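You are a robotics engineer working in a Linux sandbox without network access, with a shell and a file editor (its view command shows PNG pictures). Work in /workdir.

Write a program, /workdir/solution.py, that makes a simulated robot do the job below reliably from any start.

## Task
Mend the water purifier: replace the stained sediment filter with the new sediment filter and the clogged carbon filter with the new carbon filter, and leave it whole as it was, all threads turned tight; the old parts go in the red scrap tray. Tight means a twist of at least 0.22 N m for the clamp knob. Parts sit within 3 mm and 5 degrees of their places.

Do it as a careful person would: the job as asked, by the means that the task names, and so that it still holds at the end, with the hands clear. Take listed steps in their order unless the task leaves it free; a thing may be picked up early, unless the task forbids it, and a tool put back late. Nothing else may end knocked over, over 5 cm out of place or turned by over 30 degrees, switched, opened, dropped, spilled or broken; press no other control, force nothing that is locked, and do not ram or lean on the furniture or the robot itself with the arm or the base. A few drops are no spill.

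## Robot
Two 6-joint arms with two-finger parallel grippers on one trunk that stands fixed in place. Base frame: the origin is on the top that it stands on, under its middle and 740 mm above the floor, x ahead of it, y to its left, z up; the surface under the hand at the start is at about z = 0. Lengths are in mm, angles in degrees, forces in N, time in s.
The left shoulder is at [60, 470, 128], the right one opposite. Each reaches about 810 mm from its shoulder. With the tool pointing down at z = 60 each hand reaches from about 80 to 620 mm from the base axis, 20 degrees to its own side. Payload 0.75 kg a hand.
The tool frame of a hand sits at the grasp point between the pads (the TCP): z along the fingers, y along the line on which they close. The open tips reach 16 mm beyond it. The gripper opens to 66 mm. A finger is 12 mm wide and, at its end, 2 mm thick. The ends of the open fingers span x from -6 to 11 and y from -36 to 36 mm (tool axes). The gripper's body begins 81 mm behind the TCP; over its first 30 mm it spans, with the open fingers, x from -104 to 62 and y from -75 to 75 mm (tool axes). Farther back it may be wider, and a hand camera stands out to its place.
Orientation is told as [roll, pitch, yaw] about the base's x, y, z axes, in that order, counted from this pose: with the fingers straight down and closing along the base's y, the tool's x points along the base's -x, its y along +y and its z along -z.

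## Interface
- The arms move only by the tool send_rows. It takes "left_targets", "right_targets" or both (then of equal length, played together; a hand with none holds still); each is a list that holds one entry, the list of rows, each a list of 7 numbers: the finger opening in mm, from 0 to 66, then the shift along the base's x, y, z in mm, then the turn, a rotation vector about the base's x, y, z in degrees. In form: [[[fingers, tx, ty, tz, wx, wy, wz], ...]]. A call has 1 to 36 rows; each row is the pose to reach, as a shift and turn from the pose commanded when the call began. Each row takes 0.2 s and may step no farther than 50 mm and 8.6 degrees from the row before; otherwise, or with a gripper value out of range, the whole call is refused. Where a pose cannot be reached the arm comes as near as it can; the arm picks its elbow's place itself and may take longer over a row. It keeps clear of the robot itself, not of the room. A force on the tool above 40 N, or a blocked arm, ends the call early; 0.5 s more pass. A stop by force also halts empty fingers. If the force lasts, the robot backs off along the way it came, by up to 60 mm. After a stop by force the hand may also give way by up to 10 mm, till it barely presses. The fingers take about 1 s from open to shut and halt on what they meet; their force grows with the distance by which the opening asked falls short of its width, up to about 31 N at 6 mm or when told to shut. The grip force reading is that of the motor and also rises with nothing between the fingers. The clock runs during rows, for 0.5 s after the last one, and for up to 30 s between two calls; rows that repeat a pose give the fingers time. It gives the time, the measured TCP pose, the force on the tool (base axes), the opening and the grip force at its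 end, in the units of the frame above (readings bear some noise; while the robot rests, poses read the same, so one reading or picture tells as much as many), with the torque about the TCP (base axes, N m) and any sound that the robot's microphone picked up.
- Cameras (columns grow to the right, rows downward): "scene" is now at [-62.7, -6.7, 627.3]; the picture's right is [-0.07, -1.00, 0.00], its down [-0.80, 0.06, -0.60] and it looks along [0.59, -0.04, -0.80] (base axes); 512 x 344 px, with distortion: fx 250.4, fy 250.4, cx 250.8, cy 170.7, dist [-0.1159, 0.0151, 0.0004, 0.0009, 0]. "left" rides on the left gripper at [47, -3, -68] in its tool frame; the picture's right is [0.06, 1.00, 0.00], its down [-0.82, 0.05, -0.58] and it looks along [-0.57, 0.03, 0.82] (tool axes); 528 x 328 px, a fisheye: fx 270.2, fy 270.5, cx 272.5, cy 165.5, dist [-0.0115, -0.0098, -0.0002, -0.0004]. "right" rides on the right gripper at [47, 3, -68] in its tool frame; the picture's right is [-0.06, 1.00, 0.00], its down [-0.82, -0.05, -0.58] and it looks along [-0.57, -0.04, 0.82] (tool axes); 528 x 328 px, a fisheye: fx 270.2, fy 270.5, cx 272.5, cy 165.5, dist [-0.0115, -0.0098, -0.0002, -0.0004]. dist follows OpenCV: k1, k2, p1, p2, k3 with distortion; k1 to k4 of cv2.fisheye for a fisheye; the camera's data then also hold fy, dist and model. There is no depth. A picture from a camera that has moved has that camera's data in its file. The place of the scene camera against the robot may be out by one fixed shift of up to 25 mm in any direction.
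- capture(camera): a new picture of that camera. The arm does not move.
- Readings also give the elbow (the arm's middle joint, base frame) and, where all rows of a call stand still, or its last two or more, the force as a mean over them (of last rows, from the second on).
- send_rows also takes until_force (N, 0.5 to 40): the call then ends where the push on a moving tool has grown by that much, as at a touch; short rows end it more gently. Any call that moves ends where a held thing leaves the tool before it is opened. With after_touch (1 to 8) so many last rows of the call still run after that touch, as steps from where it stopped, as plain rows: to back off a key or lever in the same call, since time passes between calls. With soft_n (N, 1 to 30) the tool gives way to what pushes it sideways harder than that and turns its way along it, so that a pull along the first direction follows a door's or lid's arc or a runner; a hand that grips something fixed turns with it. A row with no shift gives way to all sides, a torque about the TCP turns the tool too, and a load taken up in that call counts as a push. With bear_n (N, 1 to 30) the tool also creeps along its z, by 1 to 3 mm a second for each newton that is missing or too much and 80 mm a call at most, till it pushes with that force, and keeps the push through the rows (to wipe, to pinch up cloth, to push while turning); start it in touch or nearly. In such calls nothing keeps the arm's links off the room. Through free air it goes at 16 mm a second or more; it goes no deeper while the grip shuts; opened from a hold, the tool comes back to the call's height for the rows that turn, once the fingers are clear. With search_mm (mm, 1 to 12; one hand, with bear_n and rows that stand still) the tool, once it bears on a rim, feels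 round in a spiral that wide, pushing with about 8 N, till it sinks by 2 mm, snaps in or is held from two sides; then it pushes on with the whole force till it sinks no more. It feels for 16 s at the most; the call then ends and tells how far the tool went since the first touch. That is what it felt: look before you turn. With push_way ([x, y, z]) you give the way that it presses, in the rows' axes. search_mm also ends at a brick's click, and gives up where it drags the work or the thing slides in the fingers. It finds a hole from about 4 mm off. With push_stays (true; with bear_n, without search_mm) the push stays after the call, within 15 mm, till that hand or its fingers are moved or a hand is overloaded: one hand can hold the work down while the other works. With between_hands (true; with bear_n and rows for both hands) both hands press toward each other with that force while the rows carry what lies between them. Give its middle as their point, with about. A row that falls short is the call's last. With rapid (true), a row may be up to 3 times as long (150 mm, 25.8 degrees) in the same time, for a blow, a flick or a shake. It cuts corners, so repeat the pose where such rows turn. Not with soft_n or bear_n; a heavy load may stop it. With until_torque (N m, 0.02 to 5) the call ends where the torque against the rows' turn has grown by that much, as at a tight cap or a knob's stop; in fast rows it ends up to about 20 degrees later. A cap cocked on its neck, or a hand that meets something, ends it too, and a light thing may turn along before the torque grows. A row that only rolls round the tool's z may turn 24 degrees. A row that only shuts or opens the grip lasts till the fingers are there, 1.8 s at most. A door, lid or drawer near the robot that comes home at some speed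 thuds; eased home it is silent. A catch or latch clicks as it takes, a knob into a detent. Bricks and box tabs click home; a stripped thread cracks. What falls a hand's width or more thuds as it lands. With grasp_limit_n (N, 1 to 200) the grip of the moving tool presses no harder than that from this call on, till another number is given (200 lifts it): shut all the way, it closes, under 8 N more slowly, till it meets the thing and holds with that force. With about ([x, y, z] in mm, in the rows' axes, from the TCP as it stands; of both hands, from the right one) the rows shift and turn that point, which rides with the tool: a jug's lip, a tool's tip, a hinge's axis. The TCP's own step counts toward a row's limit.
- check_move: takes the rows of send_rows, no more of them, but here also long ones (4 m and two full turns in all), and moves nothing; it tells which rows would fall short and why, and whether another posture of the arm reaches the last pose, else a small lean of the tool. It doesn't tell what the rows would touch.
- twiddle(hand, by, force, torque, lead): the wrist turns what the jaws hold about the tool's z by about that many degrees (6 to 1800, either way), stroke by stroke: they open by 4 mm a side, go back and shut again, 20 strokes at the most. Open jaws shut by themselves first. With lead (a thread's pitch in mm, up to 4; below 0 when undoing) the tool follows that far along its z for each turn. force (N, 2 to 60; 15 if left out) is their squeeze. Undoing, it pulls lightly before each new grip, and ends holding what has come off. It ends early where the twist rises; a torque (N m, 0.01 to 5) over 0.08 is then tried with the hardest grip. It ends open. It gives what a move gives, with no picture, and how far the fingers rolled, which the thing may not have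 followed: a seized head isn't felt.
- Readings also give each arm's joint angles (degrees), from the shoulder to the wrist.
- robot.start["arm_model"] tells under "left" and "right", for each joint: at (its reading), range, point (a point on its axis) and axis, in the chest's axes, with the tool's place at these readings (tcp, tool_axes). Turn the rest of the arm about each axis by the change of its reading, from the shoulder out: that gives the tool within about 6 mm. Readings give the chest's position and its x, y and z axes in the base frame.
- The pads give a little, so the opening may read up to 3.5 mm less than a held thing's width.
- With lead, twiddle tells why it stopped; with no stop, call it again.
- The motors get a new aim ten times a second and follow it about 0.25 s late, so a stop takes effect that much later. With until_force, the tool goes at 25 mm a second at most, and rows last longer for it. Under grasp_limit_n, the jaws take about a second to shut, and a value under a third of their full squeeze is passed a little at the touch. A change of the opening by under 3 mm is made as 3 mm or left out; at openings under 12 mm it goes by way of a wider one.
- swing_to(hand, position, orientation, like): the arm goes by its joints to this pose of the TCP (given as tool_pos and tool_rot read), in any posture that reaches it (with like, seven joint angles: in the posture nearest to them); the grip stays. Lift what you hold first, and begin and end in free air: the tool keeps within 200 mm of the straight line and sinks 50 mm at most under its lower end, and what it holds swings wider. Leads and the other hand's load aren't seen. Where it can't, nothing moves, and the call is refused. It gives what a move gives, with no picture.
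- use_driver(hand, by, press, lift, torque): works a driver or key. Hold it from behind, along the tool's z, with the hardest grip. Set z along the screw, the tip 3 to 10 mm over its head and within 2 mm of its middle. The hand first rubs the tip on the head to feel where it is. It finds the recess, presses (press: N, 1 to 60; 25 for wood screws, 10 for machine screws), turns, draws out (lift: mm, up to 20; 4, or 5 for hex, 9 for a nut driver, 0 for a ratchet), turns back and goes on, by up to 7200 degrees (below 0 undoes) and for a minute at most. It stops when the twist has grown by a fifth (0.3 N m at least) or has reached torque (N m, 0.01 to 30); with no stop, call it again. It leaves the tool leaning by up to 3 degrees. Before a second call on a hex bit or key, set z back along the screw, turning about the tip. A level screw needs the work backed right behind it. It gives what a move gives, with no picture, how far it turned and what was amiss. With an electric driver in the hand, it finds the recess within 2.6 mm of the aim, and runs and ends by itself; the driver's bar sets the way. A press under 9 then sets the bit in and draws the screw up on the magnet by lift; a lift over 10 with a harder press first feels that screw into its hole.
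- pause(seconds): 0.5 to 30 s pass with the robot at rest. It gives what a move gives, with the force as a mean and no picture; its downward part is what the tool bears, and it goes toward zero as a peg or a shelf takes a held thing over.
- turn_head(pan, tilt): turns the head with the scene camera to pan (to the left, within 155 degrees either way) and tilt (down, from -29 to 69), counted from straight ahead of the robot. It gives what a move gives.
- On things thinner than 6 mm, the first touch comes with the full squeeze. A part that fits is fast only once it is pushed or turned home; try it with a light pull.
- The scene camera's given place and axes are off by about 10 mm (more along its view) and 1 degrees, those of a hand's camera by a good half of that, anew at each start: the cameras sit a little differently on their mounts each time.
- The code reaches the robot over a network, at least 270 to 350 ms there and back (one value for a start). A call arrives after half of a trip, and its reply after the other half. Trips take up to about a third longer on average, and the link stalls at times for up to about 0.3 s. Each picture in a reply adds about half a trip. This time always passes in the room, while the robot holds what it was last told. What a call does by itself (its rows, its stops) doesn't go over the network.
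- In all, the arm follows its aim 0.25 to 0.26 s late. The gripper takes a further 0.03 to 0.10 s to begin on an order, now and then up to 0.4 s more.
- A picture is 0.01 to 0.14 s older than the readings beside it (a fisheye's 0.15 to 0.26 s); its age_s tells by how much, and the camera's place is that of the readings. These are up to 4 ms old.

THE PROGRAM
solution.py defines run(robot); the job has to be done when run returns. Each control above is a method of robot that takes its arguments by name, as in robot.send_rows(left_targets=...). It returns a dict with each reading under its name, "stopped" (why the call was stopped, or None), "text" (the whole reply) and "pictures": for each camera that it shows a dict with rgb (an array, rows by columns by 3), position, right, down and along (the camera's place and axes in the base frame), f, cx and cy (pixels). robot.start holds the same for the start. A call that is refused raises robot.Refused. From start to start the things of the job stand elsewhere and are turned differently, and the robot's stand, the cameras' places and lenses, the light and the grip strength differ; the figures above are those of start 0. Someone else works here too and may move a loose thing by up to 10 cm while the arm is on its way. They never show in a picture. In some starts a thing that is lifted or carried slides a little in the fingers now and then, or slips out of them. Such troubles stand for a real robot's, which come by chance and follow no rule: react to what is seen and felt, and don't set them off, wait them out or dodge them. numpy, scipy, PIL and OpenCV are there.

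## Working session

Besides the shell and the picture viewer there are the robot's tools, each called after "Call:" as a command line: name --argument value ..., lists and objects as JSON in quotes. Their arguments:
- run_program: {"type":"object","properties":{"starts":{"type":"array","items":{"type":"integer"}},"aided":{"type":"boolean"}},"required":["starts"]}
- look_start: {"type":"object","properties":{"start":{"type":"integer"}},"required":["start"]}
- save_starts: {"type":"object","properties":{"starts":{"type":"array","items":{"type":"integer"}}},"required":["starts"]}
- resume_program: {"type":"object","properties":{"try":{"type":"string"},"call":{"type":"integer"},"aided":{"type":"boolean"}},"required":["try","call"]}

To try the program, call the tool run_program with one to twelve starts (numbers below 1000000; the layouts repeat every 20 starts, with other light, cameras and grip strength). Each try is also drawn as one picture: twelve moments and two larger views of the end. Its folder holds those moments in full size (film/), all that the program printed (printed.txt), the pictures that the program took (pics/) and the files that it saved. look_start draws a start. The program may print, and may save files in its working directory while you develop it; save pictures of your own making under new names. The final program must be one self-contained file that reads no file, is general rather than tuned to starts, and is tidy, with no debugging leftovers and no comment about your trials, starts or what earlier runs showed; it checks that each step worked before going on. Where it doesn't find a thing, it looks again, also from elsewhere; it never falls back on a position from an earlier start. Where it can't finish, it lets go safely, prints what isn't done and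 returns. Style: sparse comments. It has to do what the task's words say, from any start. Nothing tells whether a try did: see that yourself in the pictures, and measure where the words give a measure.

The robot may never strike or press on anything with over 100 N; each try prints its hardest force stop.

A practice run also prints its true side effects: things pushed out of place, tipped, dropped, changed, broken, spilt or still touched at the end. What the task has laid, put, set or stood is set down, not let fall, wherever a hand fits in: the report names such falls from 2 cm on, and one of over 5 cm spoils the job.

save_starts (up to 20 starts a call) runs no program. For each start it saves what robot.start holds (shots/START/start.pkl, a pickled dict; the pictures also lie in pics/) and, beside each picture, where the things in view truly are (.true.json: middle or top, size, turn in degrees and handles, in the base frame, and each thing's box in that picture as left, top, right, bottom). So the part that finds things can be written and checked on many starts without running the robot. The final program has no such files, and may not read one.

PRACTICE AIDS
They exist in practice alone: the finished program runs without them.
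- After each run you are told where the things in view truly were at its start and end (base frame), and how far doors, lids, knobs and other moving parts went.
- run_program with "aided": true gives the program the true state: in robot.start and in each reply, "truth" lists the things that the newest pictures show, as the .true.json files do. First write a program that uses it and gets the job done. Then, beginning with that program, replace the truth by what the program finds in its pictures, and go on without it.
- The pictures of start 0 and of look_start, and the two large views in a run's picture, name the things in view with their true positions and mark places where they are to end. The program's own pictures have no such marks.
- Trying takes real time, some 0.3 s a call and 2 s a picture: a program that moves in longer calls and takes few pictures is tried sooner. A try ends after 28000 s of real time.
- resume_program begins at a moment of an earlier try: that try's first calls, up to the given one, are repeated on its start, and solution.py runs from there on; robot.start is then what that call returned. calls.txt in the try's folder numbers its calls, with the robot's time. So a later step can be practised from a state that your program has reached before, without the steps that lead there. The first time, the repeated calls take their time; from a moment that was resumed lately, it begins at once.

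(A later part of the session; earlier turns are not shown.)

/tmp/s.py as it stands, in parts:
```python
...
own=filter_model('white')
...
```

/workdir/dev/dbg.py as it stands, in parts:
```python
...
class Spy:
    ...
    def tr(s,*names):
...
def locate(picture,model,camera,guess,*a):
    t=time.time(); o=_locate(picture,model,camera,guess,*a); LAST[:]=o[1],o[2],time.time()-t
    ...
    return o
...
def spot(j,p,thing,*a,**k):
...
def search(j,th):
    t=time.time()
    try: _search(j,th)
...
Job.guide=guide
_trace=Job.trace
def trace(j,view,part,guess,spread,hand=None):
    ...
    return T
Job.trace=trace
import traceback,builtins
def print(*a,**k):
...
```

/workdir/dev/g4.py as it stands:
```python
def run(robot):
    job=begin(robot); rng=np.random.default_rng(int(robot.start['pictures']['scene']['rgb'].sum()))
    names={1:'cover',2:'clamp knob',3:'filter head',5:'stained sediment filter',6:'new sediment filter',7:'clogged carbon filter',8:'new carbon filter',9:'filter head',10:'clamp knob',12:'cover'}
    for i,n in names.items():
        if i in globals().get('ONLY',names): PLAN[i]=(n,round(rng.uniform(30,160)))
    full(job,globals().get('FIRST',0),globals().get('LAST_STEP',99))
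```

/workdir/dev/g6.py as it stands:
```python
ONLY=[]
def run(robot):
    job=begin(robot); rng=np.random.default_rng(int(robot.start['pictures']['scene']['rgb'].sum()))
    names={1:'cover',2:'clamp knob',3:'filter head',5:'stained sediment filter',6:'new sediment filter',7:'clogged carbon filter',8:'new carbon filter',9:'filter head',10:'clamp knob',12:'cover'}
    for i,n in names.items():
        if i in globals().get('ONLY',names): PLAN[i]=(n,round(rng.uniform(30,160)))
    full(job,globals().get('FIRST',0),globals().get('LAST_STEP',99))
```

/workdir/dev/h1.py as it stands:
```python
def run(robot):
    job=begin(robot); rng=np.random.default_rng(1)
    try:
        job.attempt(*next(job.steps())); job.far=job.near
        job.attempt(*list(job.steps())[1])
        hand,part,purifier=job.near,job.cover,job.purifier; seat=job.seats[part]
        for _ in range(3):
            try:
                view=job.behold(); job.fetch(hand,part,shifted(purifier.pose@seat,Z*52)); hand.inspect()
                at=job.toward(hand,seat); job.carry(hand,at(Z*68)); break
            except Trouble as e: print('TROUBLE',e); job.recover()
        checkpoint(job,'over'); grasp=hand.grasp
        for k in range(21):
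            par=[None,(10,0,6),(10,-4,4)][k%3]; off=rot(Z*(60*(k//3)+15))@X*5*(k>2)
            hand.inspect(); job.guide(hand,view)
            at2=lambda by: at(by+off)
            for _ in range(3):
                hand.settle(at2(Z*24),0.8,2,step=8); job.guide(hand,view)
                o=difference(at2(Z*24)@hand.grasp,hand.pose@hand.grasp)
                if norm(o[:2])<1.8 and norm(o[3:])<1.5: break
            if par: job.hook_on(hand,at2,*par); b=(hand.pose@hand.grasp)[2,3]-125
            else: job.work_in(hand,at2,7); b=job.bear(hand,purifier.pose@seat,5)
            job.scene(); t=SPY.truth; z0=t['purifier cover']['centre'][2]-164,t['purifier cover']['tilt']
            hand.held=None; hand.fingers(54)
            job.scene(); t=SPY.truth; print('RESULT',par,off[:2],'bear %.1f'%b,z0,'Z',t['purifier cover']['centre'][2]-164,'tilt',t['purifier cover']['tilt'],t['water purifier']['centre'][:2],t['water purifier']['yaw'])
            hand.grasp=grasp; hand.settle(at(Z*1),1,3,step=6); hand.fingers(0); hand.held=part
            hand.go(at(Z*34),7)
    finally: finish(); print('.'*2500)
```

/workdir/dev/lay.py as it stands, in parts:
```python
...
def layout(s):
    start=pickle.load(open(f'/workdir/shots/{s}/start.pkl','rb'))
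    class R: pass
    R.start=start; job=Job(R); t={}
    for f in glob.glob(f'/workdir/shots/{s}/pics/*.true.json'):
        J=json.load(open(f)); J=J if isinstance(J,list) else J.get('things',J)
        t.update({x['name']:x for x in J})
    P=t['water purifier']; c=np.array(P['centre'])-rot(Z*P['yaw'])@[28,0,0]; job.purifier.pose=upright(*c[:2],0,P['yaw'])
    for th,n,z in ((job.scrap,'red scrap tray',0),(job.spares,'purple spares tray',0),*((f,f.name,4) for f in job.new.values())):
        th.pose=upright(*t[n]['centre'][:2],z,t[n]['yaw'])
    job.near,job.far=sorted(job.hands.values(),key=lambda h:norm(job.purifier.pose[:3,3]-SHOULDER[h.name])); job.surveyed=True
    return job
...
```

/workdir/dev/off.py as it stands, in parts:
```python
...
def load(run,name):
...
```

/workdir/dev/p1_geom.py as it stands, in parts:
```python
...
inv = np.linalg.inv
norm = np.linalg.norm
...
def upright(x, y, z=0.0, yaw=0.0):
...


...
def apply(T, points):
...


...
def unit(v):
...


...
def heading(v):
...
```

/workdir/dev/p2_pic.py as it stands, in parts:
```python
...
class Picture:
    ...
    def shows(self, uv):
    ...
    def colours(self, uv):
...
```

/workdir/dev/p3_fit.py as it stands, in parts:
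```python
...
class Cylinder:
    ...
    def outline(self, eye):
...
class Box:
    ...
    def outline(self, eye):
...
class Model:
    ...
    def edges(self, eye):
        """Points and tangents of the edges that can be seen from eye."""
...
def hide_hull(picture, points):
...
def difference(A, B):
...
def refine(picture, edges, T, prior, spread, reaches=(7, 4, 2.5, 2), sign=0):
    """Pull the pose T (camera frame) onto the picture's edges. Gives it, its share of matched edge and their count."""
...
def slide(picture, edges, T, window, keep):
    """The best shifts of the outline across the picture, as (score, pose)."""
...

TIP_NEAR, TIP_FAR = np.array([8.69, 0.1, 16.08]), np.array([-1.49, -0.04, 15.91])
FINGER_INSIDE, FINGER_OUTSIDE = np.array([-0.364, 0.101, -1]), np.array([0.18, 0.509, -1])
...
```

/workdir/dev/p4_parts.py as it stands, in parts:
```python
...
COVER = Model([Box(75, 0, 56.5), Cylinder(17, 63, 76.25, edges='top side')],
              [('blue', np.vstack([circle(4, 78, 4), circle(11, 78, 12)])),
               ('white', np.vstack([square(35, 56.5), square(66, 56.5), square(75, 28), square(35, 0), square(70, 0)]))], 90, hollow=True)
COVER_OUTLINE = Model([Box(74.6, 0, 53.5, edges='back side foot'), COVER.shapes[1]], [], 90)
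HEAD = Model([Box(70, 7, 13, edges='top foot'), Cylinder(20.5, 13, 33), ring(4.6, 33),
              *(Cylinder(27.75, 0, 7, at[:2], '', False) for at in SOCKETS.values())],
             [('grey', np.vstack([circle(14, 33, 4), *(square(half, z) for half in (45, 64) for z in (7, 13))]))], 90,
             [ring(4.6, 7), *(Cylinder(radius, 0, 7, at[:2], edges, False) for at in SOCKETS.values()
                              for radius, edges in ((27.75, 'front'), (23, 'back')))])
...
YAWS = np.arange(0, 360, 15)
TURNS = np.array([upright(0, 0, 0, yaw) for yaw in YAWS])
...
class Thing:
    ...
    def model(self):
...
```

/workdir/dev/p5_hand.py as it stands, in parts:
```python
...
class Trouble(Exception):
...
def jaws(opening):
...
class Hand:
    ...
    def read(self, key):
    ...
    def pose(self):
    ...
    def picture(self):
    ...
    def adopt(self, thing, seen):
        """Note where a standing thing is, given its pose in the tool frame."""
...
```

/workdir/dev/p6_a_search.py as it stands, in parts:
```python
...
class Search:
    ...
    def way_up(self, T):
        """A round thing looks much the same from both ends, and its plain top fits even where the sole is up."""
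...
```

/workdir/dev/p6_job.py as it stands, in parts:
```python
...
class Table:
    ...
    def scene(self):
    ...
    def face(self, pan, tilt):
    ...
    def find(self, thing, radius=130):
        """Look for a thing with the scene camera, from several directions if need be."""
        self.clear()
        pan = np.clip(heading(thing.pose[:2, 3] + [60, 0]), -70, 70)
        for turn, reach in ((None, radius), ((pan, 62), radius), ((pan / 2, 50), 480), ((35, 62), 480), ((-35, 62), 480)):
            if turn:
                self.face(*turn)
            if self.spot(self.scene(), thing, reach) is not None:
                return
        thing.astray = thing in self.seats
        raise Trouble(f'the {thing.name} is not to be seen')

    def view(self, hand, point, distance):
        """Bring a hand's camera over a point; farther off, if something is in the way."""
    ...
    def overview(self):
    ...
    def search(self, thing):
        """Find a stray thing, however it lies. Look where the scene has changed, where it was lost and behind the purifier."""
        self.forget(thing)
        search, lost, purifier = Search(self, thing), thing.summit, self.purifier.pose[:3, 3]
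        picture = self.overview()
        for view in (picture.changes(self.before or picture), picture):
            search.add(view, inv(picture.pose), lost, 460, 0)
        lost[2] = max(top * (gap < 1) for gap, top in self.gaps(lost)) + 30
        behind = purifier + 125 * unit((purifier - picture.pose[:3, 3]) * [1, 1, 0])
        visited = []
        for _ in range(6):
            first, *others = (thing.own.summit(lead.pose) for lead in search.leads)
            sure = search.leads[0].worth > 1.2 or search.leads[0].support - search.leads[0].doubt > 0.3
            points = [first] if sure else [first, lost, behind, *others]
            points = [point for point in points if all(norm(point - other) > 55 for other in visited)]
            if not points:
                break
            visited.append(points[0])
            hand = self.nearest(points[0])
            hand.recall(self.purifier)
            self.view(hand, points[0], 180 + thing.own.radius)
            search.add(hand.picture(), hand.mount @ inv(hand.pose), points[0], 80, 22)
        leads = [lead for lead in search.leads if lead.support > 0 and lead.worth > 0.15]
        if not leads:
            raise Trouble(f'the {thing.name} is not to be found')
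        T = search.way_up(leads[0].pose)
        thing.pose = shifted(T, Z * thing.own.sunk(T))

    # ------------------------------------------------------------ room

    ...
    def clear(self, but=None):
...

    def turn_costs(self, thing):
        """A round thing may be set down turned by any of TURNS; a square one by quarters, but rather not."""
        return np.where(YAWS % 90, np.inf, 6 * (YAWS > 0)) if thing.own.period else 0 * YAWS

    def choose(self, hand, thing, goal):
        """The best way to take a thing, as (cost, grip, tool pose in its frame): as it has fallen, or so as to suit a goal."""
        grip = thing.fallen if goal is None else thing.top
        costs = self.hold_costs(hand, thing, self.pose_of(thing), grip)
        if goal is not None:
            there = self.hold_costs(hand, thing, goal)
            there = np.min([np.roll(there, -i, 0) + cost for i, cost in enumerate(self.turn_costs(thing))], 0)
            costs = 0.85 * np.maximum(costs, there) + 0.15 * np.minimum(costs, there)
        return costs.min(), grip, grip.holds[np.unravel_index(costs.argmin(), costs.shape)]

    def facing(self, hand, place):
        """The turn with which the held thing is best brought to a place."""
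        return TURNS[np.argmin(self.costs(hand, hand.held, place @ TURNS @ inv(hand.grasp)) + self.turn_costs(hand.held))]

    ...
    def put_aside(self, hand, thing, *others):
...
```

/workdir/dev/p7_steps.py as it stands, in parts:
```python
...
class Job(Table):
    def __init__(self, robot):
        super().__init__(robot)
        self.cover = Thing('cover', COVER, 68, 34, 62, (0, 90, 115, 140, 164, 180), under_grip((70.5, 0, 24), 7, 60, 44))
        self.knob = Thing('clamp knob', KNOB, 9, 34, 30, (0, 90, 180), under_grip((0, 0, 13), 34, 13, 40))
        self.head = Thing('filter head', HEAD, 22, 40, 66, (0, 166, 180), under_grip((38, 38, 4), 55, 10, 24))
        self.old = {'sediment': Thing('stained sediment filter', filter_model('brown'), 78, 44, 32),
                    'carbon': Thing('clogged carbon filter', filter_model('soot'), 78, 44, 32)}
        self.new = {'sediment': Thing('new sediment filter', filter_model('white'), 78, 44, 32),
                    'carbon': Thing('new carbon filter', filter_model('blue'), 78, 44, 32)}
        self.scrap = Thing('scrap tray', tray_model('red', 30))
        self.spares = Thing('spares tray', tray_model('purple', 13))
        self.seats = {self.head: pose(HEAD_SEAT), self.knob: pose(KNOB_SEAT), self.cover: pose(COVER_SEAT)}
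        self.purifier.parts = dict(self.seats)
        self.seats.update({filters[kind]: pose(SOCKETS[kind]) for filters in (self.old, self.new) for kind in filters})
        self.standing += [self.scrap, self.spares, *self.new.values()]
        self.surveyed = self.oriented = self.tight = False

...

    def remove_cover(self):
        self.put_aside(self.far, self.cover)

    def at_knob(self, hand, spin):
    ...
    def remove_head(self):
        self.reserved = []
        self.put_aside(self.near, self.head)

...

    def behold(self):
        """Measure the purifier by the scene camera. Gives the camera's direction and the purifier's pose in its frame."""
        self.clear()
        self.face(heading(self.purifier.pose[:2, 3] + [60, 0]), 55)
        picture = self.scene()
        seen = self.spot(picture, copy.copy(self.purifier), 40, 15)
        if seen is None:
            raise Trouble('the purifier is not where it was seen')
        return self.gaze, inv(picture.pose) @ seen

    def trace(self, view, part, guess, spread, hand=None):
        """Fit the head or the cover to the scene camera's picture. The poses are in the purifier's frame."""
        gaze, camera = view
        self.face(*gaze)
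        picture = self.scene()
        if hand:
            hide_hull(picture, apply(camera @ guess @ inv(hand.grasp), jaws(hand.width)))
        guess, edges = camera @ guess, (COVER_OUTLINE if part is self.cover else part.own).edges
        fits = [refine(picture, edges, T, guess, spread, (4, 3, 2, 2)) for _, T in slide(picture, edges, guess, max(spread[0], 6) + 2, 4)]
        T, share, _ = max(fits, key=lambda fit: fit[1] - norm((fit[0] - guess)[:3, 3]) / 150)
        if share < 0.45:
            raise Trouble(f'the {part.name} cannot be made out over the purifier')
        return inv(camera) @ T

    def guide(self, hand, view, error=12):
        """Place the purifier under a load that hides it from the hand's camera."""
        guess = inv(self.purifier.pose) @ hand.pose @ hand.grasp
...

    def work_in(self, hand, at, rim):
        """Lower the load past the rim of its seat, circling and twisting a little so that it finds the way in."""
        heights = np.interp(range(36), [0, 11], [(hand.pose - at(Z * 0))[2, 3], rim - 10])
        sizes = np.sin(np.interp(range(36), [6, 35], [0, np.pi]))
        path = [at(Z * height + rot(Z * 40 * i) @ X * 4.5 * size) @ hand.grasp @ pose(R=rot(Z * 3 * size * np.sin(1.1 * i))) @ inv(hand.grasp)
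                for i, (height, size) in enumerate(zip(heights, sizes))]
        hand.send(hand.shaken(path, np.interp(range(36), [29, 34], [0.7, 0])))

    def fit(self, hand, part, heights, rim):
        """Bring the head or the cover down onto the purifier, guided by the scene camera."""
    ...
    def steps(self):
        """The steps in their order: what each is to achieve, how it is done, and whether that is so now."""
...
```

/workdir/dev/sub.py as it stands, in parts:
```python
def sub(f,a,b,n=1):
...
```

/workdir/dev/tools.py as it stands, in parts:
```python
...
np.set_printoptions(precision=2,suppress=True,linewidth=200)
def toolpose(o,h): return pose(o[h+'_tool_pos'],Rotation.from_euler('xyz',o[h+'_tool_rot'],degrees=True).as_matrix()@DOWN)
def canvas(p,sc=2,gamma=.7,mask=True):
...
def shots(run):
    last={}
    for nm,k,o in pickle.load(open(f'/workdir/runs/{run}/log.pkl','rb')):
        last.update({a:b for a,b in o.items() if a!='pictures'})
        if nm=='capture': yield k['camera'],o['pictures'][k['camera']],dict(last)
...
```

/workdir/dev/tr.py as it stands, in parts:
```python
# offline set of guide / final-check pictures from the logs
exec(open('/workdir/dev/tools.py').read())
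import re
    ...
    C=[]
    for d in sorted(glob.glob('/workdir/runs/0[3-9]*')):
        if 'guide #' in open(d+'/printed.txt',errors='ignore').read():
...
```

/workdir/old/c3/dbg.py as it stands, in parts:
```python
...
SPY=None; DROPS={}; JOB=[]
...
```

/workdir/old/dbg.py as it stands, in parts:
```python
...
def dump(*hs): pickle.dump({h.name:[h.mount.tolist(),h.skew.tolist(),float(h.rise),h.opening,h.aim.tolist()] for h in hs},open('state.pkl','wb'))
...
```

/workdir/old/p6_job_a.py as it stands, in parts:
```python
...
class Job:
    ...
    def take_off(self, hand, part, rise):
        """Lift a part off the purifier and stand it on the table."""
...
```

View /workdir/v/m.png

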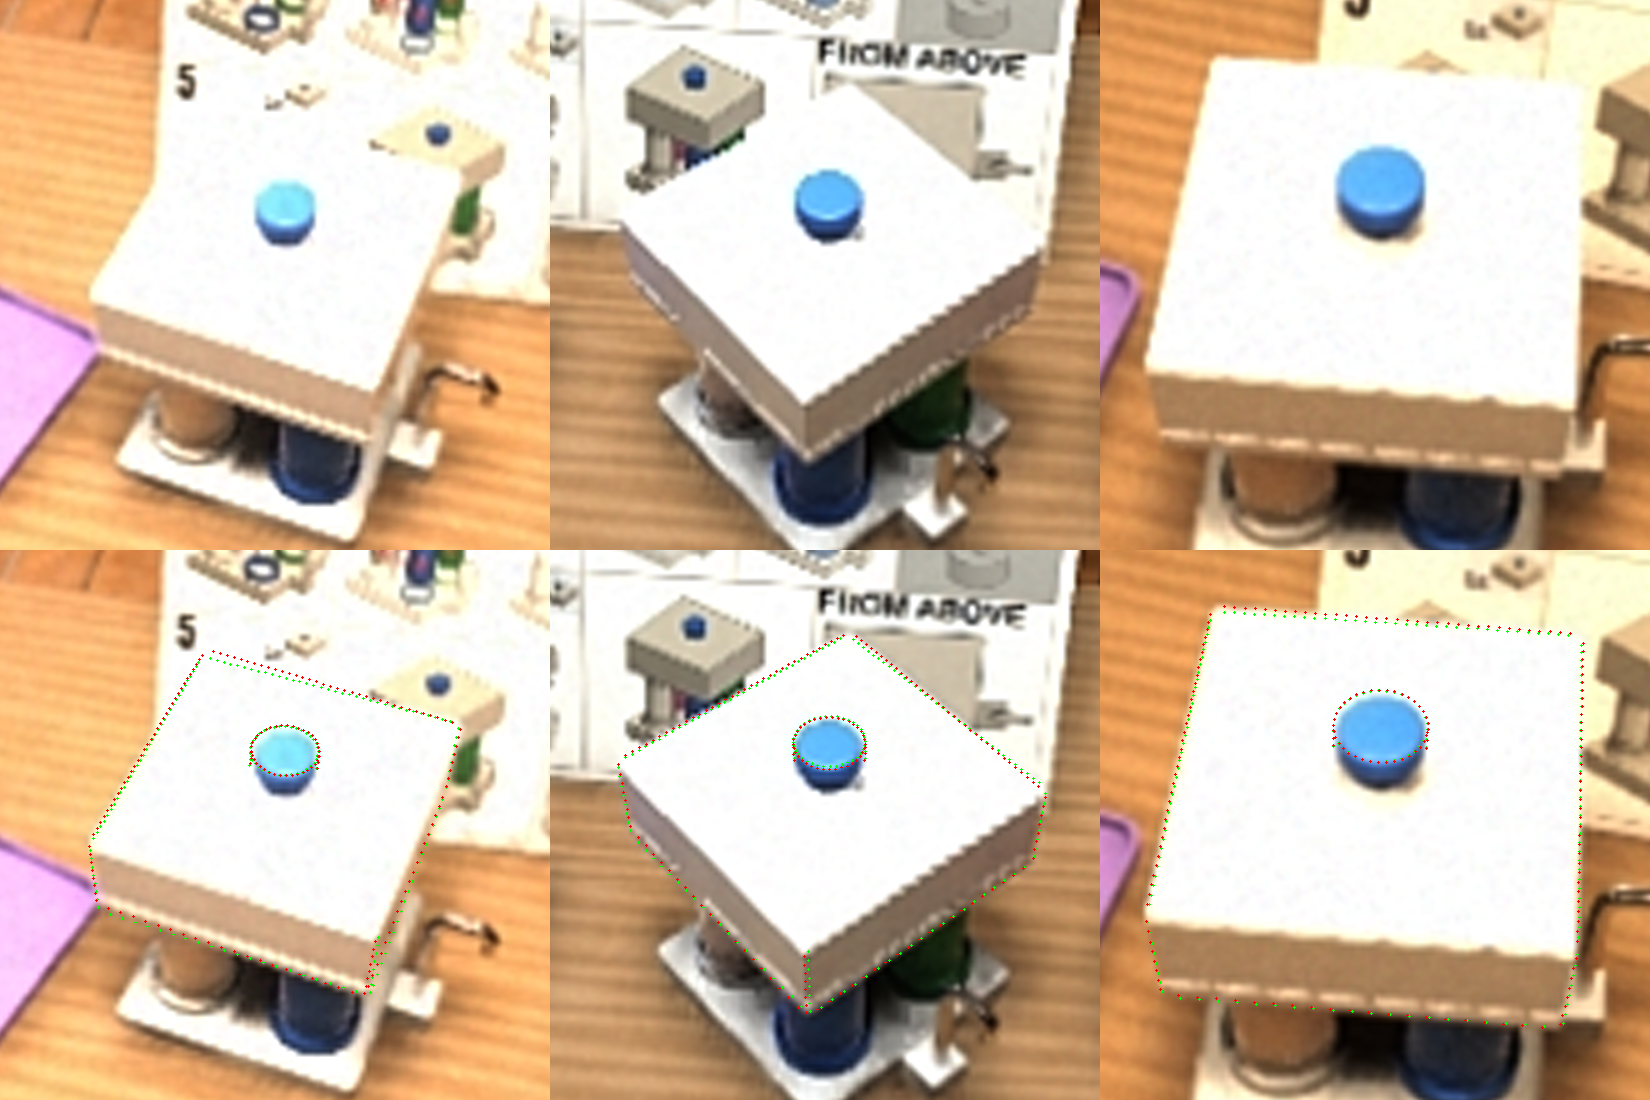

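```bash
cd /workdir && cat > /tmp/t3.py <<'E'
exec(open('/workdir/dev/tools.py').read())
import re
S=[]
for d in sorted(glob.glob('/workdir/runs/0[3-9]*')):
    try: L=pickle.load(open(d+'/log.pkl','rb'))
    except Exception as e: continue
    last={}
    for i,(n,k,o) in enumerate(L):
        last.update({a:b for a,b in o.items() if a!='pictures'})
        if n!='capture' or k['camera']!='scene' or 'pictures' not in o or 'truth' not in o: continue
        t={x['name']:x for x in o['truth']}
        c=t.get('purifier cover'); P=t.get('water purifier')
        if not c or not P or not 160<c['centre'][2]<178: continue
        if any(norm(np.subtract(last[h+'_tool_pos'],c['centre']))<200 for h in('left','right')): continue
        S.append(dict(run=d.split('/')[-1],i=i,data=o['pictures']['scene'],c=c,P=P))
pickle.dump(S,open('/workdir/dev/seat_set.pkl','wb'))
from collections import defaultdict
G=defaultdict(list)
for s in S: G[s['run'].split('start')[1],tuple(np.round(s['data']['along'],3))].append((s['run'][:3],s['i'],s['c']['centre'][2],s['c']['tilt']))
for k,v in G.items():
    if len(v)>1 and any(x[2]>165 for x in v): print(k[0],np.array(k[1]),v)
print(len(S))
E
python3 /tmp/t3.py
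```

```text
17 [ 0.56 -0.1  -0.82] [('030', 14, 164.0, 0), ('030', 412, 168.0, 4)]
43 [ 0.47  0.   -0.88] [('047', 14, 164.0, 0), ('047', 37, 168.0, 4)]
70 [ 0.47  0.   -0.88] [('068', 14, 164.0, 0), ('068', 31, 166.0, 5), ('068', 187, 164.0, 0)]
725
```

```bash
cd /workdir && python3 - <<'E'
import pickle,numpy as np
S=pickle.load(open('dev/seat_set.pkl','rb'))
for s in S:
    if s['c']['centre'][2]>164.5 or s['c']['tilt']>1:
        print(s['run'],s['i'],s['c']['centre'],s['c']['tilt'],np.round(s['data']['along'],3),np.round(s['data']['position'],1))
for s in S:
    if s['run'].endswith('76') and s['c']['centre'][2]<164.5: print('  ',s['run'],s['i'],np.round(s['data']['along'],3),np.round(s['data']['position'],1))
E
cat dev/h2.py; cat mk.sh; cat mkm.py
```

```text
030_start17 412 [298.0, -66.0, 168.0] 4 [ 0.564 -0.1   -0.82 ] [-66.5 -16.5 624.6]
037_start5 75 [380.0, 18.0, 168.0] 4 [ 0.471  0.003 -0.882] [-7.67e+01  5.00e-01  6.14e+02]
047_start43 37 [354.0, 20.0, 168.0] 4 [ 0.471  0.    -0.882] [-7.67e+01  1.00e-01  6.14e+02]
049_start52 326 [211.0, -26.0, 173.0] 0 [ 0.468  0.    -0.884] [-7.700e+01  1.000e-01  6.137e+02]
068_start70 31 [220.0, 30.0, 166.0] 5 [ 0.469  0.    -0.883] [-7.690e+01  1.000e-01  6.138e+02]
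069_start76 841 [337.0, 60.0, 171.0] 5 [ 0.471  0.001 -0.882] [-7.67e+01  2.00e-01  6.14e+02]
069_start76 926 [348.0, 72.0, 168.0] 4 [ 0.565  0.106 -0.818] [-66.5  17.6 624.8]
   069_start76 4 [ 0.662  0.041 -0.748] [-55.2   6.4 636.2]
   069_start76 8 [ 0.662  0.041 -0.748] [-55.2   6.4 636.2]
   069_start76 9 [ 0.662  0.041 -0.748] [-55.2   6.4 636.2]
   069_start76 10 [ 0.662  0.041 -0.748] [-55.2   6.4 636.2]
   069_start76 11 [ 0.662  0.041 -0.748] [-55.2   6.4 636.2]
   069_start76 12 [ 0.662  0.041 -0.748] [-55.2   6.4 636.2]
   069_start76 14 [ 0.386  0.266 -0.883] [-91.6  47.2 613.8]
   069_start76 16 [ 0.469  0.    -0.883] [-76.9   0.  613.8]
   070_start76 4 [ 0.662  0.041 -0.748] [-55.2   6.4 636.2]
   070_start76 8 [ 0.662  0.041 -0.748] [-55.2   6.4 636.2]
   070_start76 9 [ 0.662  0.041 -0.748] [-55.2   6.4 636.2]
   070_start76 10 [ 0.662  0.041 -0.748] [-55.2   6.4 636.2]
   070_start76 11 [ 0.662  0.041 -0.748] [-55.2   6.4 636.2]
   070_start76 12 [ 0.662  0.041 -0.748] [-55.2   6.4 636.2]
   070_start76 14 [ 0.386  0.266 -0.883] [-91.6  47.1 613.8]
   070_start76 16 [ 0.469  0.    -0.883] [-76.9   0.  613.8]
   071_start76 4 [ 0.662  0.041 -0.748] [-55.2   6.4 636.2]
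   071_start76 8 [ 0.662  0.041 -0.748] [-55.2   6.4 636.2]
   071_start76 9 [ 0.662  0.041 -0.748] [-55.2   6.4 636.2]
   071_start76 10 [ 0.662  0.041 -0.748] [-55.2   6.4 636.2]
   071_start76 11 [ 0.662  0.041 -0.748] [-55.2   6.4 636.2]
   071_start76 12 [ 0.662  0.041 -0.748] [-55.2   6.4 636.2]
   071_start76 14 [ 0.386  0.267 -0.883] [-91.7  47.3 613.8]
   071_start76 16 [ 0.469  0.    -0.883] [-76.9   0.  613.8]
   073_start76 4 [ 0.662  0.041 -0.748] [-55.2   6.4 636.2]
   073_start76 8 [ 0.662  0.041 -0.748] [-55.2   6.4 636.2]
   073_start76 9 [ 0.662  0.041 -0.748] [-55.2   6.4 636.2]
   073_start76 10 [ 0.662  0.041 -0.748] [-55.2   6.4 636.2]
   073_start76 11 [ 0.662  0.041 -0.748] [-55.2   6.4 636.2]
   073_start76 12 [ 0.662  0.041 -0.748] [-55.2   6.4 636.2]
   073_start76 14 [ 0.386  0.267 -0.883] [-91.7  47.3 613.8]
   073_start76 16 [ 0.469 -0.001 -0.883] [-7.690e+01 -1.000e-01  6.138e+02]
   073_start76 29 [ 0.469 -0.001 -0.883] [-7.690e+01 -1.000e-01  6.138e+02]
   074_start76 4 [ 0.662  0.041 -0.748] [-55.2   6.4 636.2]
   074_start76 8 [ 0.662  0.041 -0.748] [-55.2   6.4 636.2]
   074_start76 9 [ 0.662  0.041 -0.748] [-55.2   6.4 636.2]
   074_start76 10 [ 0.662  0.041 -0.748] [-55.2   6.4 636.2]
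   074_start76 11 [ 0.662  0.041 -0.748] [-55.2   6.4 636.2]
   074_start76 12 [ 0.662  0.041 -0.748] [-55.2   6.4 636.2]
   074_start76 14 [ 0.385  0.268 -0.883] [-91.8  47.4 613.8]
   074_start76 16 [ 0.469  0.    -0.883] [-76.9   0.  613.8]
   074_start76 462 [ 0.564  0.096 -0.82 ] [-66.4  16.  624.6]
   074_start76 464 [ 0.47   0.    -0.883] [-76.8   0.  613.9]
   074_start76 529 [ 0.563  0.105 -0.82 ] [-66.6  17.3 624.6]
   074_start76 531 [ 0.469  0.001 -0.883] [-7.700e+01  1.000e-01  6.137e+02]
   074_start76 589 [ 0.565  0.104 -0.818] [-66.4  17.1 624.9]
   074_start76 591 [ 0.47   0.    -0.882] [-76.7   0.  613.9]
   074_start76 651 [ 0.565  0.102 -0.819] [-66.4  16.9 624.8]
VIEW=np.array([[-0.16784529950864832, -0.9857587775866437, 0.010372456012863447, -5.106591194187761], [-0.8031824708263072, 0.13064210296652606, -0.5812319326136793, 40.88562428485857], [0.5715993999211333, -0.10588802266248254, -0.8136718335216165, 744.8197215458243], [0.0, 0.0, 0.0, 1.0]])
def run(robot):
    job=begin(robot)
    try:
        hand,part,purifier=job.far,job.cover,job.purifier; seat=job.seats[part]
        held=hand.held; hand.held=None; P=purifier.pose
        view=job.gaze,inv(job.before.pose)@P
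        import pickle
        view=job.gaze,VIEW; hand.held=held
        turn=job.facing(hand,purifier.pose@seat); at=lambda by: purifier.pose@shifted(seat,by)@turn@inv(hand.grasp)
        def tell(tag):
            job.scene(); t=SPY.truth; C=t['purifier cover']; Pu=t['water purifier']; c=np.array(Pu['centre'])-rot(Z*Pu['yaw'])@[28,0,0]
            yaw=Pu['yaw']+90*round((yaw_of(purifier.pose)-Pu['yaw'])/90); E=inv(purifier.pose)@hand.pose@hand.grasp
            foot=rot(-Z*yaw)@(np.array(C['centre'])-c)-E[:3,2]*39
            print('T',tag,'est',E[:3,3]-seat[:3,3],'lean',E[:2,2]*57.3,'| true foot',foot[:2],'Z',C['centre'][2]-164,'tilt',C['tilt'],'yaw',wrap(C['yaw']-yaw,90),'F',hand.read('contact_force'))
        for off in (np.array([1.3,4.8,0]),np.array([3.5,-3.5,0])):
            hand.inspect(); job.guide(hand,view)
            at2=lambda by: at(by+off)
            for _ in range(3):
                hand.settle(at2(Z*24),0.8,2,step=8); job.guide(hand,view)
                o=difference(at2(Z*24)@hand.grasp,hand.pose@hand.grasp)
                if norm(o[:2])<1.8 and norm(o[3:])<1.5: break
            corner = min(circle(1, 0)[1::2], key=lambda way: norm(apply(purifier.pose, way) - SHOULDER[hand.name])); print('T corner',corner,'off',off)
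            axis = np.cross(Z, purifier.pose[:3, :3] @ corner)
            tell('start')
            K=np.array([(0,24,0),(10,24,6),(10,0,6),(-10,0,6),(-10,-5,0),(0,-5,0)],float)
            for a,b in zip(K,K[1:]):
                path=[]
                for s in [*np.linspace(0,1,7)[1:],1,1]:
                    aside,height,tilt=a+(b-a)*s; T=at2(corner*aside+Z*height); path.append(turned(rot(axis*tilt),(T@hand.grasp)[:3,3])@T)
                hand.send(hand.shaken(path,np.array([.7]*6+[.3,0]))); tell(str(b))
            hand.go(at(Z*34),7)
    finally: finish(); print('\n'*2500)
#!/bin/bash
# mk.sh script [run checkpoint-name]
cd /workdir; cat dev/p[0-9]_*.py dev/dbg.py > solution.py
if [ -n "$2" ]; then f=$(ls runs/$2/ck_$3_*.pkl | tail -1); n=${f##*_}; n=${n%.pkl}; echo "CALL0=$n" >> solution.py; echo "STATE='$(base64 -w0 $f)'" >> solution.py; echo "resume runs/$2 call $n"; fi
cat dev/$1.py >> solution.py; python3 -m py_compile solution.py
#!/usr/bin/env python3
# mkm.py script run:call ...  (several checkpoints in one build, told apart by the robot's time)
import sys,glob,base64,re,os
os.chdir('/workdir')
src=''.join(open(f).read() for f in sorted(glob.glob('dev/p[0-9]_*.py')))+open('dev/dbg.py').read()
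S={}
for a in sys.argv[2:]:
    run,call=a.split(':'); f=sorted(glob.glob(f'runs/{run}/ck_*_{call}.pkl'))[-1]
    t=float(re.search(r'done at call %s, t=(\d+)'%call,open(f'runs/{run}/printed.txt').read())[1])
    assert all(abs(t-u)>1.5 for u in S),'same time'
    S[t]=(int(call),base64.b64encode(open(f,'rb').read()).decode()); print(f,t)
src+='STATES=%r\n'%S+open(f'dev/{sys.argv[1]}.py').read()
open('solution.py','w').write(src); compile(src,'s','exec'); print(len(src))
```

```bash
cd /workdir && cat > /tmp/t4.py <<'E'
exec(open('/workdir/dev/tools.py').read())
S=pickle.load(open('/workdir/dev/seat_set.pkl','rb'))
def slopes(picture,model,T):
    T=inv(picture.pose)@T
    points,tangents=model.edges(EYE)
    uv,normals=picture.outline(apply(T,points),tangents@T[:3,:3].T)
    return np.diff(np.log(picture.colours(uv[:,None]+np.arange(-3,3.1)[:,None]*normals[:,None])+15),axis=1)
def likeness(a,b,T):
    global EYE
    EYE=(inv(T)@a.pose)[:3,3]
    A,B=(slopes(p,COVER,T) for p in (a,b))
    c=(A*B).sum()/norm(A)/norm(B)
    w=lambda M: M/(norm(M,axis=(1,2),keepdims=True)+0.25)
    A,B=w(A),w(B)
    return c,(A*B).sum()/norm(A)/norm(B)
from collections import defaultdict
G=defaultdict(list)
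for s in S: G[s['run'].split('start')[1]].append(s)
good=[]
for st,v in G.items():
    done=set()
    for s in v:
        if s['i']<20 and s['c']['centre'][2]<164.5: continue
        refs=[r for r in v if r is not s and r['c']['centre'][2]<164.5 and r['c']['tilt']<1 and norm(np.subtract(r['data']['along'],s['data']['along']))<0.02 and (r['run']!=s['run'] or abs(r['i']-s['i'])>15)]
        if not refs: continue
        r=refs[0]; a,b=Picture(r['data']),Picture(s['data'])
        G0=upright(*r['c']['centre'][:2],125,r['c']['yaw'])
        T=a.pose@locate(a,COVER,inv(a.pose),G0,30,10,5,1).pose
        print(s['run'],s['i'],r['run'],r['i'],np.subtract(s['c']['centre'],r['c']['centre']),s['c']['tilt'],np.round(likeness(a,b,T),2),'%.4f'%norm(np.subtract(r['data']['along'],s['data']['along'])))
E
python3 /tmp/t4.py
```

```text
030_start11 419 030_start11 14 [0. 0. 0.] 0 [0.97 0.98] 0.0000
030_start12 384 030_start12 14 [-1.  0.  0.] 0 [0.94 0.94] 0.0000
030_start13 439 030_start13 14 [ 1. -1.  0.] 0 [0.93 0.92] 0.0000
030_start15 440 030_start15 14 [0. 0. 0.] 0 [0.96 0.98] 0.0000
030_start17 412 030_start17 14 [-3.  1.  4.] 4 [0.79 0.8 ] 0.0000
049_start41 103 049_start41 239 [-1.  0.  0.] 0 [0.99 0.98] 0.0010
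049_start41 239 049_start41 103 [1. 0. 0.] 0 [0.99 0.98] 0.0010
049_start41 360 049_start41 103 [0. 0. 0.] 0 [0.99 0.98] 0.0018
047_start43 37 046_start43 14 [-2. -3.  4.] 4 [0.7  0.66] 0.0007
049_start44 147 046_start44 14 [1. 0. 0.] 0 [0.97 0.97] 0.0028
049_start44 210 049_start44 303 [ 0. -1.  0.] 0 [0.99 0.99] 0.0016
049_start44 303 049_start44 210 [0. 1. 0.] 0 [0.99 0.99] 0.0016
049_start44 419 049_start44 210 [0. 1. 0.] 0 [0.98 0.98] 0.0027
049_start51 125 049_start51 265 [-1. -1.  0.] 0 [0.97 0.97] 0.0025
049_start51 265 049_start51 125 [1. 1. 0.] 0 [0.97 0.97] 0.0025
049_start51 286 049_start51 14 [ 1. -1.  0.] 0 [0.98 0.98] 0.0005
049_start51 304 049_start51 14 [ 0. -1.  0.] 0 [0.97 0.97] 0.0005
049_start51 372 049_start51 125 [0. 1. 0.] 0 [0.96 0.96] 0.0029
049_start52 156 049_start52 308 [-1.  0.  0.] 0 [0.97 0.97] 0.0023
049_start52 308 049_start52 156 [1. 0. 0.] 0 [0.97 0.97] 0.0023
049_start52 326 049_start52 14 [-3. -1.  9.] 0 [0.79 0.76] 0.0015
049_start52 449 049_start52 156 [0. 0. 0.] 0 [1. 1.] 0.0007
050_start56 35 050_start56 14 [0. 0. 0.] 0 [0.99 0.99] 0.0000
059_start65 846 060_start65 449 [0. 1. 0.] 0 [0.98 0.98] 0.0018
060_start65 449 059_start65 846 [ 0. -1.  0.] 0 [0.98 0.98] 0.0018
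068_start70 31 068_start70 14 [-9. 46.  2.] 5 [0.45 0.35] 0.0000
068_start70 185 068_start70 339 [-1.  1.  0.] 0 [0.98 0.98] 0.0019
068_start70 187 068_start70 14 [-1.  1.  0.] 0 [0.94 0.95] 0.0010
068_start70 339 068_start70 185 [ 1. -1.  0.] 0 [0.98 0.98] 0.0019
068_start71 157 068_start71 303 [-1.  0.  0.] 0 [0.97 0.98] 0.0001
068_start71 159 068_start71 14 [-1.  0.  0.] 0 [0.97 0.97] 0.0009
068_start71 303 068_start71 157 [1. 0. 0.] 0 [0.98 0.98] 0.0001
068_start73 169 068_start73 327 [0. 0. 0.] 0 [0.99 0.99] 0.0016
068_start73 171 068_start73 4 [1. 0. 0.] 0 [0.98 0.98] 0.0158
068_start73 190 068_start73 4 [ 1. -1.  0.] 0 [0.96 0.96] 0.0158
068_start73 327 068_start73 169 [0. 0. 0.] 0 [0.99 0.99] 0.0016
069_start76 841 069_start76 16 [-12. -17.   7.] 5 [0.37 0.31] 0.0025
069_start76 926 074_start76 462 [-1. -5.  4.] 4 [0.69 0.64] 0.0101
073_start76 29 069_start76 16 [-1.  0.  0.] 0 [0.99 0.99] 0.0006
074_start76 462 074_start76 529 [ 0. -1.  0.] 0 [0.96 0.96] 0.0084
074_start76 464 069_start76 16 [0. 0. 0.] 0 [0.93 0.96] 0.0010
074_start76 529 074_start76 462 [0. 1. 0.] 0 [0.96 0.95] 0.0084
074_start76 531 069_start76 16 [0. 1. 0.] 0 [0.93 0.96] 0.0011
074_start76 589 074_start76 462 [-1.  0.  0.] 0 [0.97 0.97] 0.0074
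074_start76 591 069_start76 16 [-1.  0.  0.] 0 [0.94 0.97] 0.0013
074_start76 651 074_start76 462 [0. 0. 0.] 0 [0.97 0.96] 0.0059
```

```bash
cd /workdir && python3 - <<'E'
import pickle,glob,numpy as np
for d in sorted(glob.glob('runs/03[0-6]*')+glob.glob('runs/06[0-9]*')+glob.glob('runs/074*')):
    try: L=pickle.load(open(d+'/log.pkl','rb'))
    except Exception as e: continue
    s=open(d+'/printed.txt',errors='ignore').read()
    if 'ALL DONE' not in s or len(L)<300: continue
    out=[]
    for nm in('purifier cover','filter head'):
        P=[t['yaw'] for n,k,o in L if n=='capture' for t in o.get('truth',[]) if t['name']==nm]
        out.append((P[-1]-P[0]+180)%360-180)
    print(d[5:],np.round(out),s.count('SLIP'),end='; ')
E
```

```text
030_start11 [-1.  0.] 0; 030_start12 [-91.  -1.] 0; 030_start13 [-1.  0.] 0; 030_start15 [1. 1.] 0; 030_start17 [0. 0.] 0; 036_start21 [-1. -1.] 0; 036_start25 [1. 1.] 0; 036_start30 [0. 0.] 0; 036_start37 [-1. -1.] 0; 060_start100 [0. 0.] 0; 060_start102 [0. 0.] 1; 060_start65 [-1.  0.] 0; 061_start68 [-31.   0.] 3; 061_start69 [-60.   0.] 4; 068_start70 [-180.    0.] 5; 068_start71 [0. 0.] 4; 068_start73 [-89.   0.] 4; 069_start75 [0. 0.] 7; 069_start76 [-90. -89.] 8; 074_start76 [89. -1.] 1; 074_start79 [2. 2.] 0; 074_start80 [1. 1.] 0; 074_start81 [1. 2.] 0; 074_start82 [0. 0.] 0; 074_start83 [-1.  0.] 0; 074_start84 [0. 0.] 1; 
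```

```bash
cd /workdir && cat dev/sub.py && cat > /tmp/e.py <<'E'
exec(open('/workdir/dev/sub.py').read())
sub('p3_fit.py','''TIP_NEAR, TIP_FAR =''','''def likeness(before, after, model, T):
    """How well two pictures agree along the edges of a thing at the pose T; 1 if it has not moved."""
    points, tangents = model.edges((inv(T) @ before.pose)[:3, 3])
    slopes = []
    for picture in (before, after):
        seen = inv(picture.pose) @ T
        uv, normals = picture.outline(apply(seen, points), tangents @ seen[:3, :3].T)
        slope = np.diff(np.log(picture.colours(uv[:, None] + steps(3, 1)[:, None] * normals[:, None]) + 15), axis=1)
        slopes.append(unit((slope / (norm(slope, axis=(1, 2), keepdims=True) + 0.25)).ravel()))
    return slopes[0] @ slopes[1]


TIP_NEAR, TIP_FAR =''')
sub('p6_job.py','''        T = search.way_up(leads[0].pose)
''','''        T = search.way_up(leads[0].pose)
        if thing.own.period:
            T = min(T @ TURNS[::6], key=lambda alike: norm(difference(alike, thing.pose)[3:]))
''')
sub('p6_job.py','''    def turn_costs(self, thing):
        """A round thing may be set down turned by any of TURNS; a square one by quarters, but rather not."""
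        return np.where(YAWS % 90, np.inf, 6 * (YAWS > 0)) if thing.own.period else 0 * YAWS
''','''    def turn_costs(self, thing, place):
        """A round thing may be set down turned by any of TURNS; a square one by quarters, but on its seat rather not."""
        return np.where(YAWS % 90, np.inf, (YAWS > 0) * (20 if place[2, 3] else 6)) if thing.own.period else 0 * YAWS
''')
sub('p6_job.py','self.turn_costs(thing))','self.turn_costs(thing, goal))')
sub('p6_job.py','self.turn_costs(hand.held))','self.turn_costs(hand.held, place))')
s=open('/workdir/dev/p7_steps.py').read()
a=s.index('    def behold(self)'); b=s.index('    def work_in(')
s=s[:a]+'''    def behold(self):
        """Measure the purifier by the scene camera. Gives the camera's direction and the pose that it shows."""
        self.clear()
        self.face(heading(self.purifier.pose[:2, 3] + [60, 0]), 55)
        seen = self.spot(self.scene(), copy.copy(self.purifier), 40, 15)
        if seen is None:
            raise Trouble('the purifier is not where it was seen')
        return self.gaze, seen

    def guide(self, hand, view, error=12):
        """Place the purifier under the head or the cover, which hides it from the hand's camera."""
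        part, (gaze, seen) = hand.held, view
        self.face(*gaze)
        picture = self.scene()
        camera = inv(picture.pose) @ seen
        tool = camera @ inv(self.purifier.pose) @ hand.pose
        hide_hull(picture, apply(tool, jaws(hand.width)))
        edges, rise = (COVER_OUTLINE.edges, 0.8) if part is self.cover else (part.own.edges, 0.1)
        guess, spread = tool @ hand.grasp, [error, error, rise, 0.01, 0.01, 4]
        fits = [refine(picture, edges, T, guess, spread, (4, 3, 2, 2)) for _, T in slide(picture, edges, guess, error + 2, 4)]
        T, share, _ = max(fits, key=lambda fit: fit[1] - norm((fit[0] - guess)[:3, 3]) / 150)
        if share < 0.45:
            raise Trouble(f'the {part.name} cannot be made out over the purifier')
        hand.adopt(self.purifier, hand.grasp @ inv(T) @ camera)

'''+s[b:]
open('/workdir/dev/p7_steps.py','w').write(s)
sub('p7_steps.py','''                self.clear()
                play = 1 if part is self.head else 8
                off = difference(seat, self.trace(view, part, seat, [play, play, 4, 3, 3, 4]))
                if norm(off[:2]) > 4.5 or abs(off[2]) > 3 or norm(off[3:]) > 2.6:
''','''                if likeness(self.as_found[part], self.overview(), part.own, view[1] @ seat) < 0.86:
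''')
sub('p7_steps.py','''    def remove_cover(self):
        self.put_aside(self.far, self.cover)
''','''    def take_off(self, hand, part):
        self.as_found.setdefault(part, self.before)
        self.put_aside(hand, part)

    def remove_cover(self):
        self.take_off(self.far, self.cover)
''')
sub('p7_steps.py','self.put_aside(self.near, self.head)','self.take_off(self.near, self.head)')
sub('p7_steps.py','''        self.surveyed = self.oriented''','''        self.as_found = {}
        self.surveyed = self.oriented''')
s=open('/workdir/dev/dbg.py').read()
a=s.index('_trace=Job.trace'); b=s.index('import traceback')
s=s[:a]+'''_likeness=likeness
def likeness(a,b,m,T):
    c=_likeness(a,b,m,T); print('      CHECK #%d'%SPY.n,'head' if m is HEAD else 'cover','%.3f'%c,SPY.tr('head' if m is HEAD else 'cover'))
    pickle.dump((a.data,a.pose,b.data,b.pose,m is HEAD,T),open('check_%d.pkl'%SPY.n,'wb')); return 1 if m is HEAD else c
'''+s[b:]
open('/workdir/dev/dbg.py','w').write(s)
E
python3 /tmp/e.py && (echo "ONLY=[]"; cat dev/g4.py) > dev/g6.py && ./mk.sh g6 && cat dev/sum.sh
```

```text
def sub(f,a,b,n=1):
    f='/workdir/dev/'+f; s=open(f).read(); assert s.count(a)>=1,(f,a); open(f,'w').write(s.replace(a,b,n))
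def cut(f,a,b,new):
    """replace from the start of a up to (not including) b"""
    f='/workdir/dev/'+f; s=open(f).read(); i=s.index(a); j=s.index(b,i+1) if b else len(s); open(f,'w').write(s[:i]+new+s[j:])
#!/bin/bash
for r in /workdir/runs/$1_*; do echo "--- $(basename $r)"; grep -aE "^(SLIP|Trying|GAVE|ALL DONE|   SEARCH|Traceback|[A-Za-z]*Error|== recovered|Not done|The purifier)|STOP.*limit|STOP.*block" $r/printed.txt | sed 's/ filter//g; s/\[ */[/g; s/  */ /g; s/ done at call//; s/slipped out of the fingers/slipped/' | grep -v "slipped\.$" | cut -c1-150; done
```

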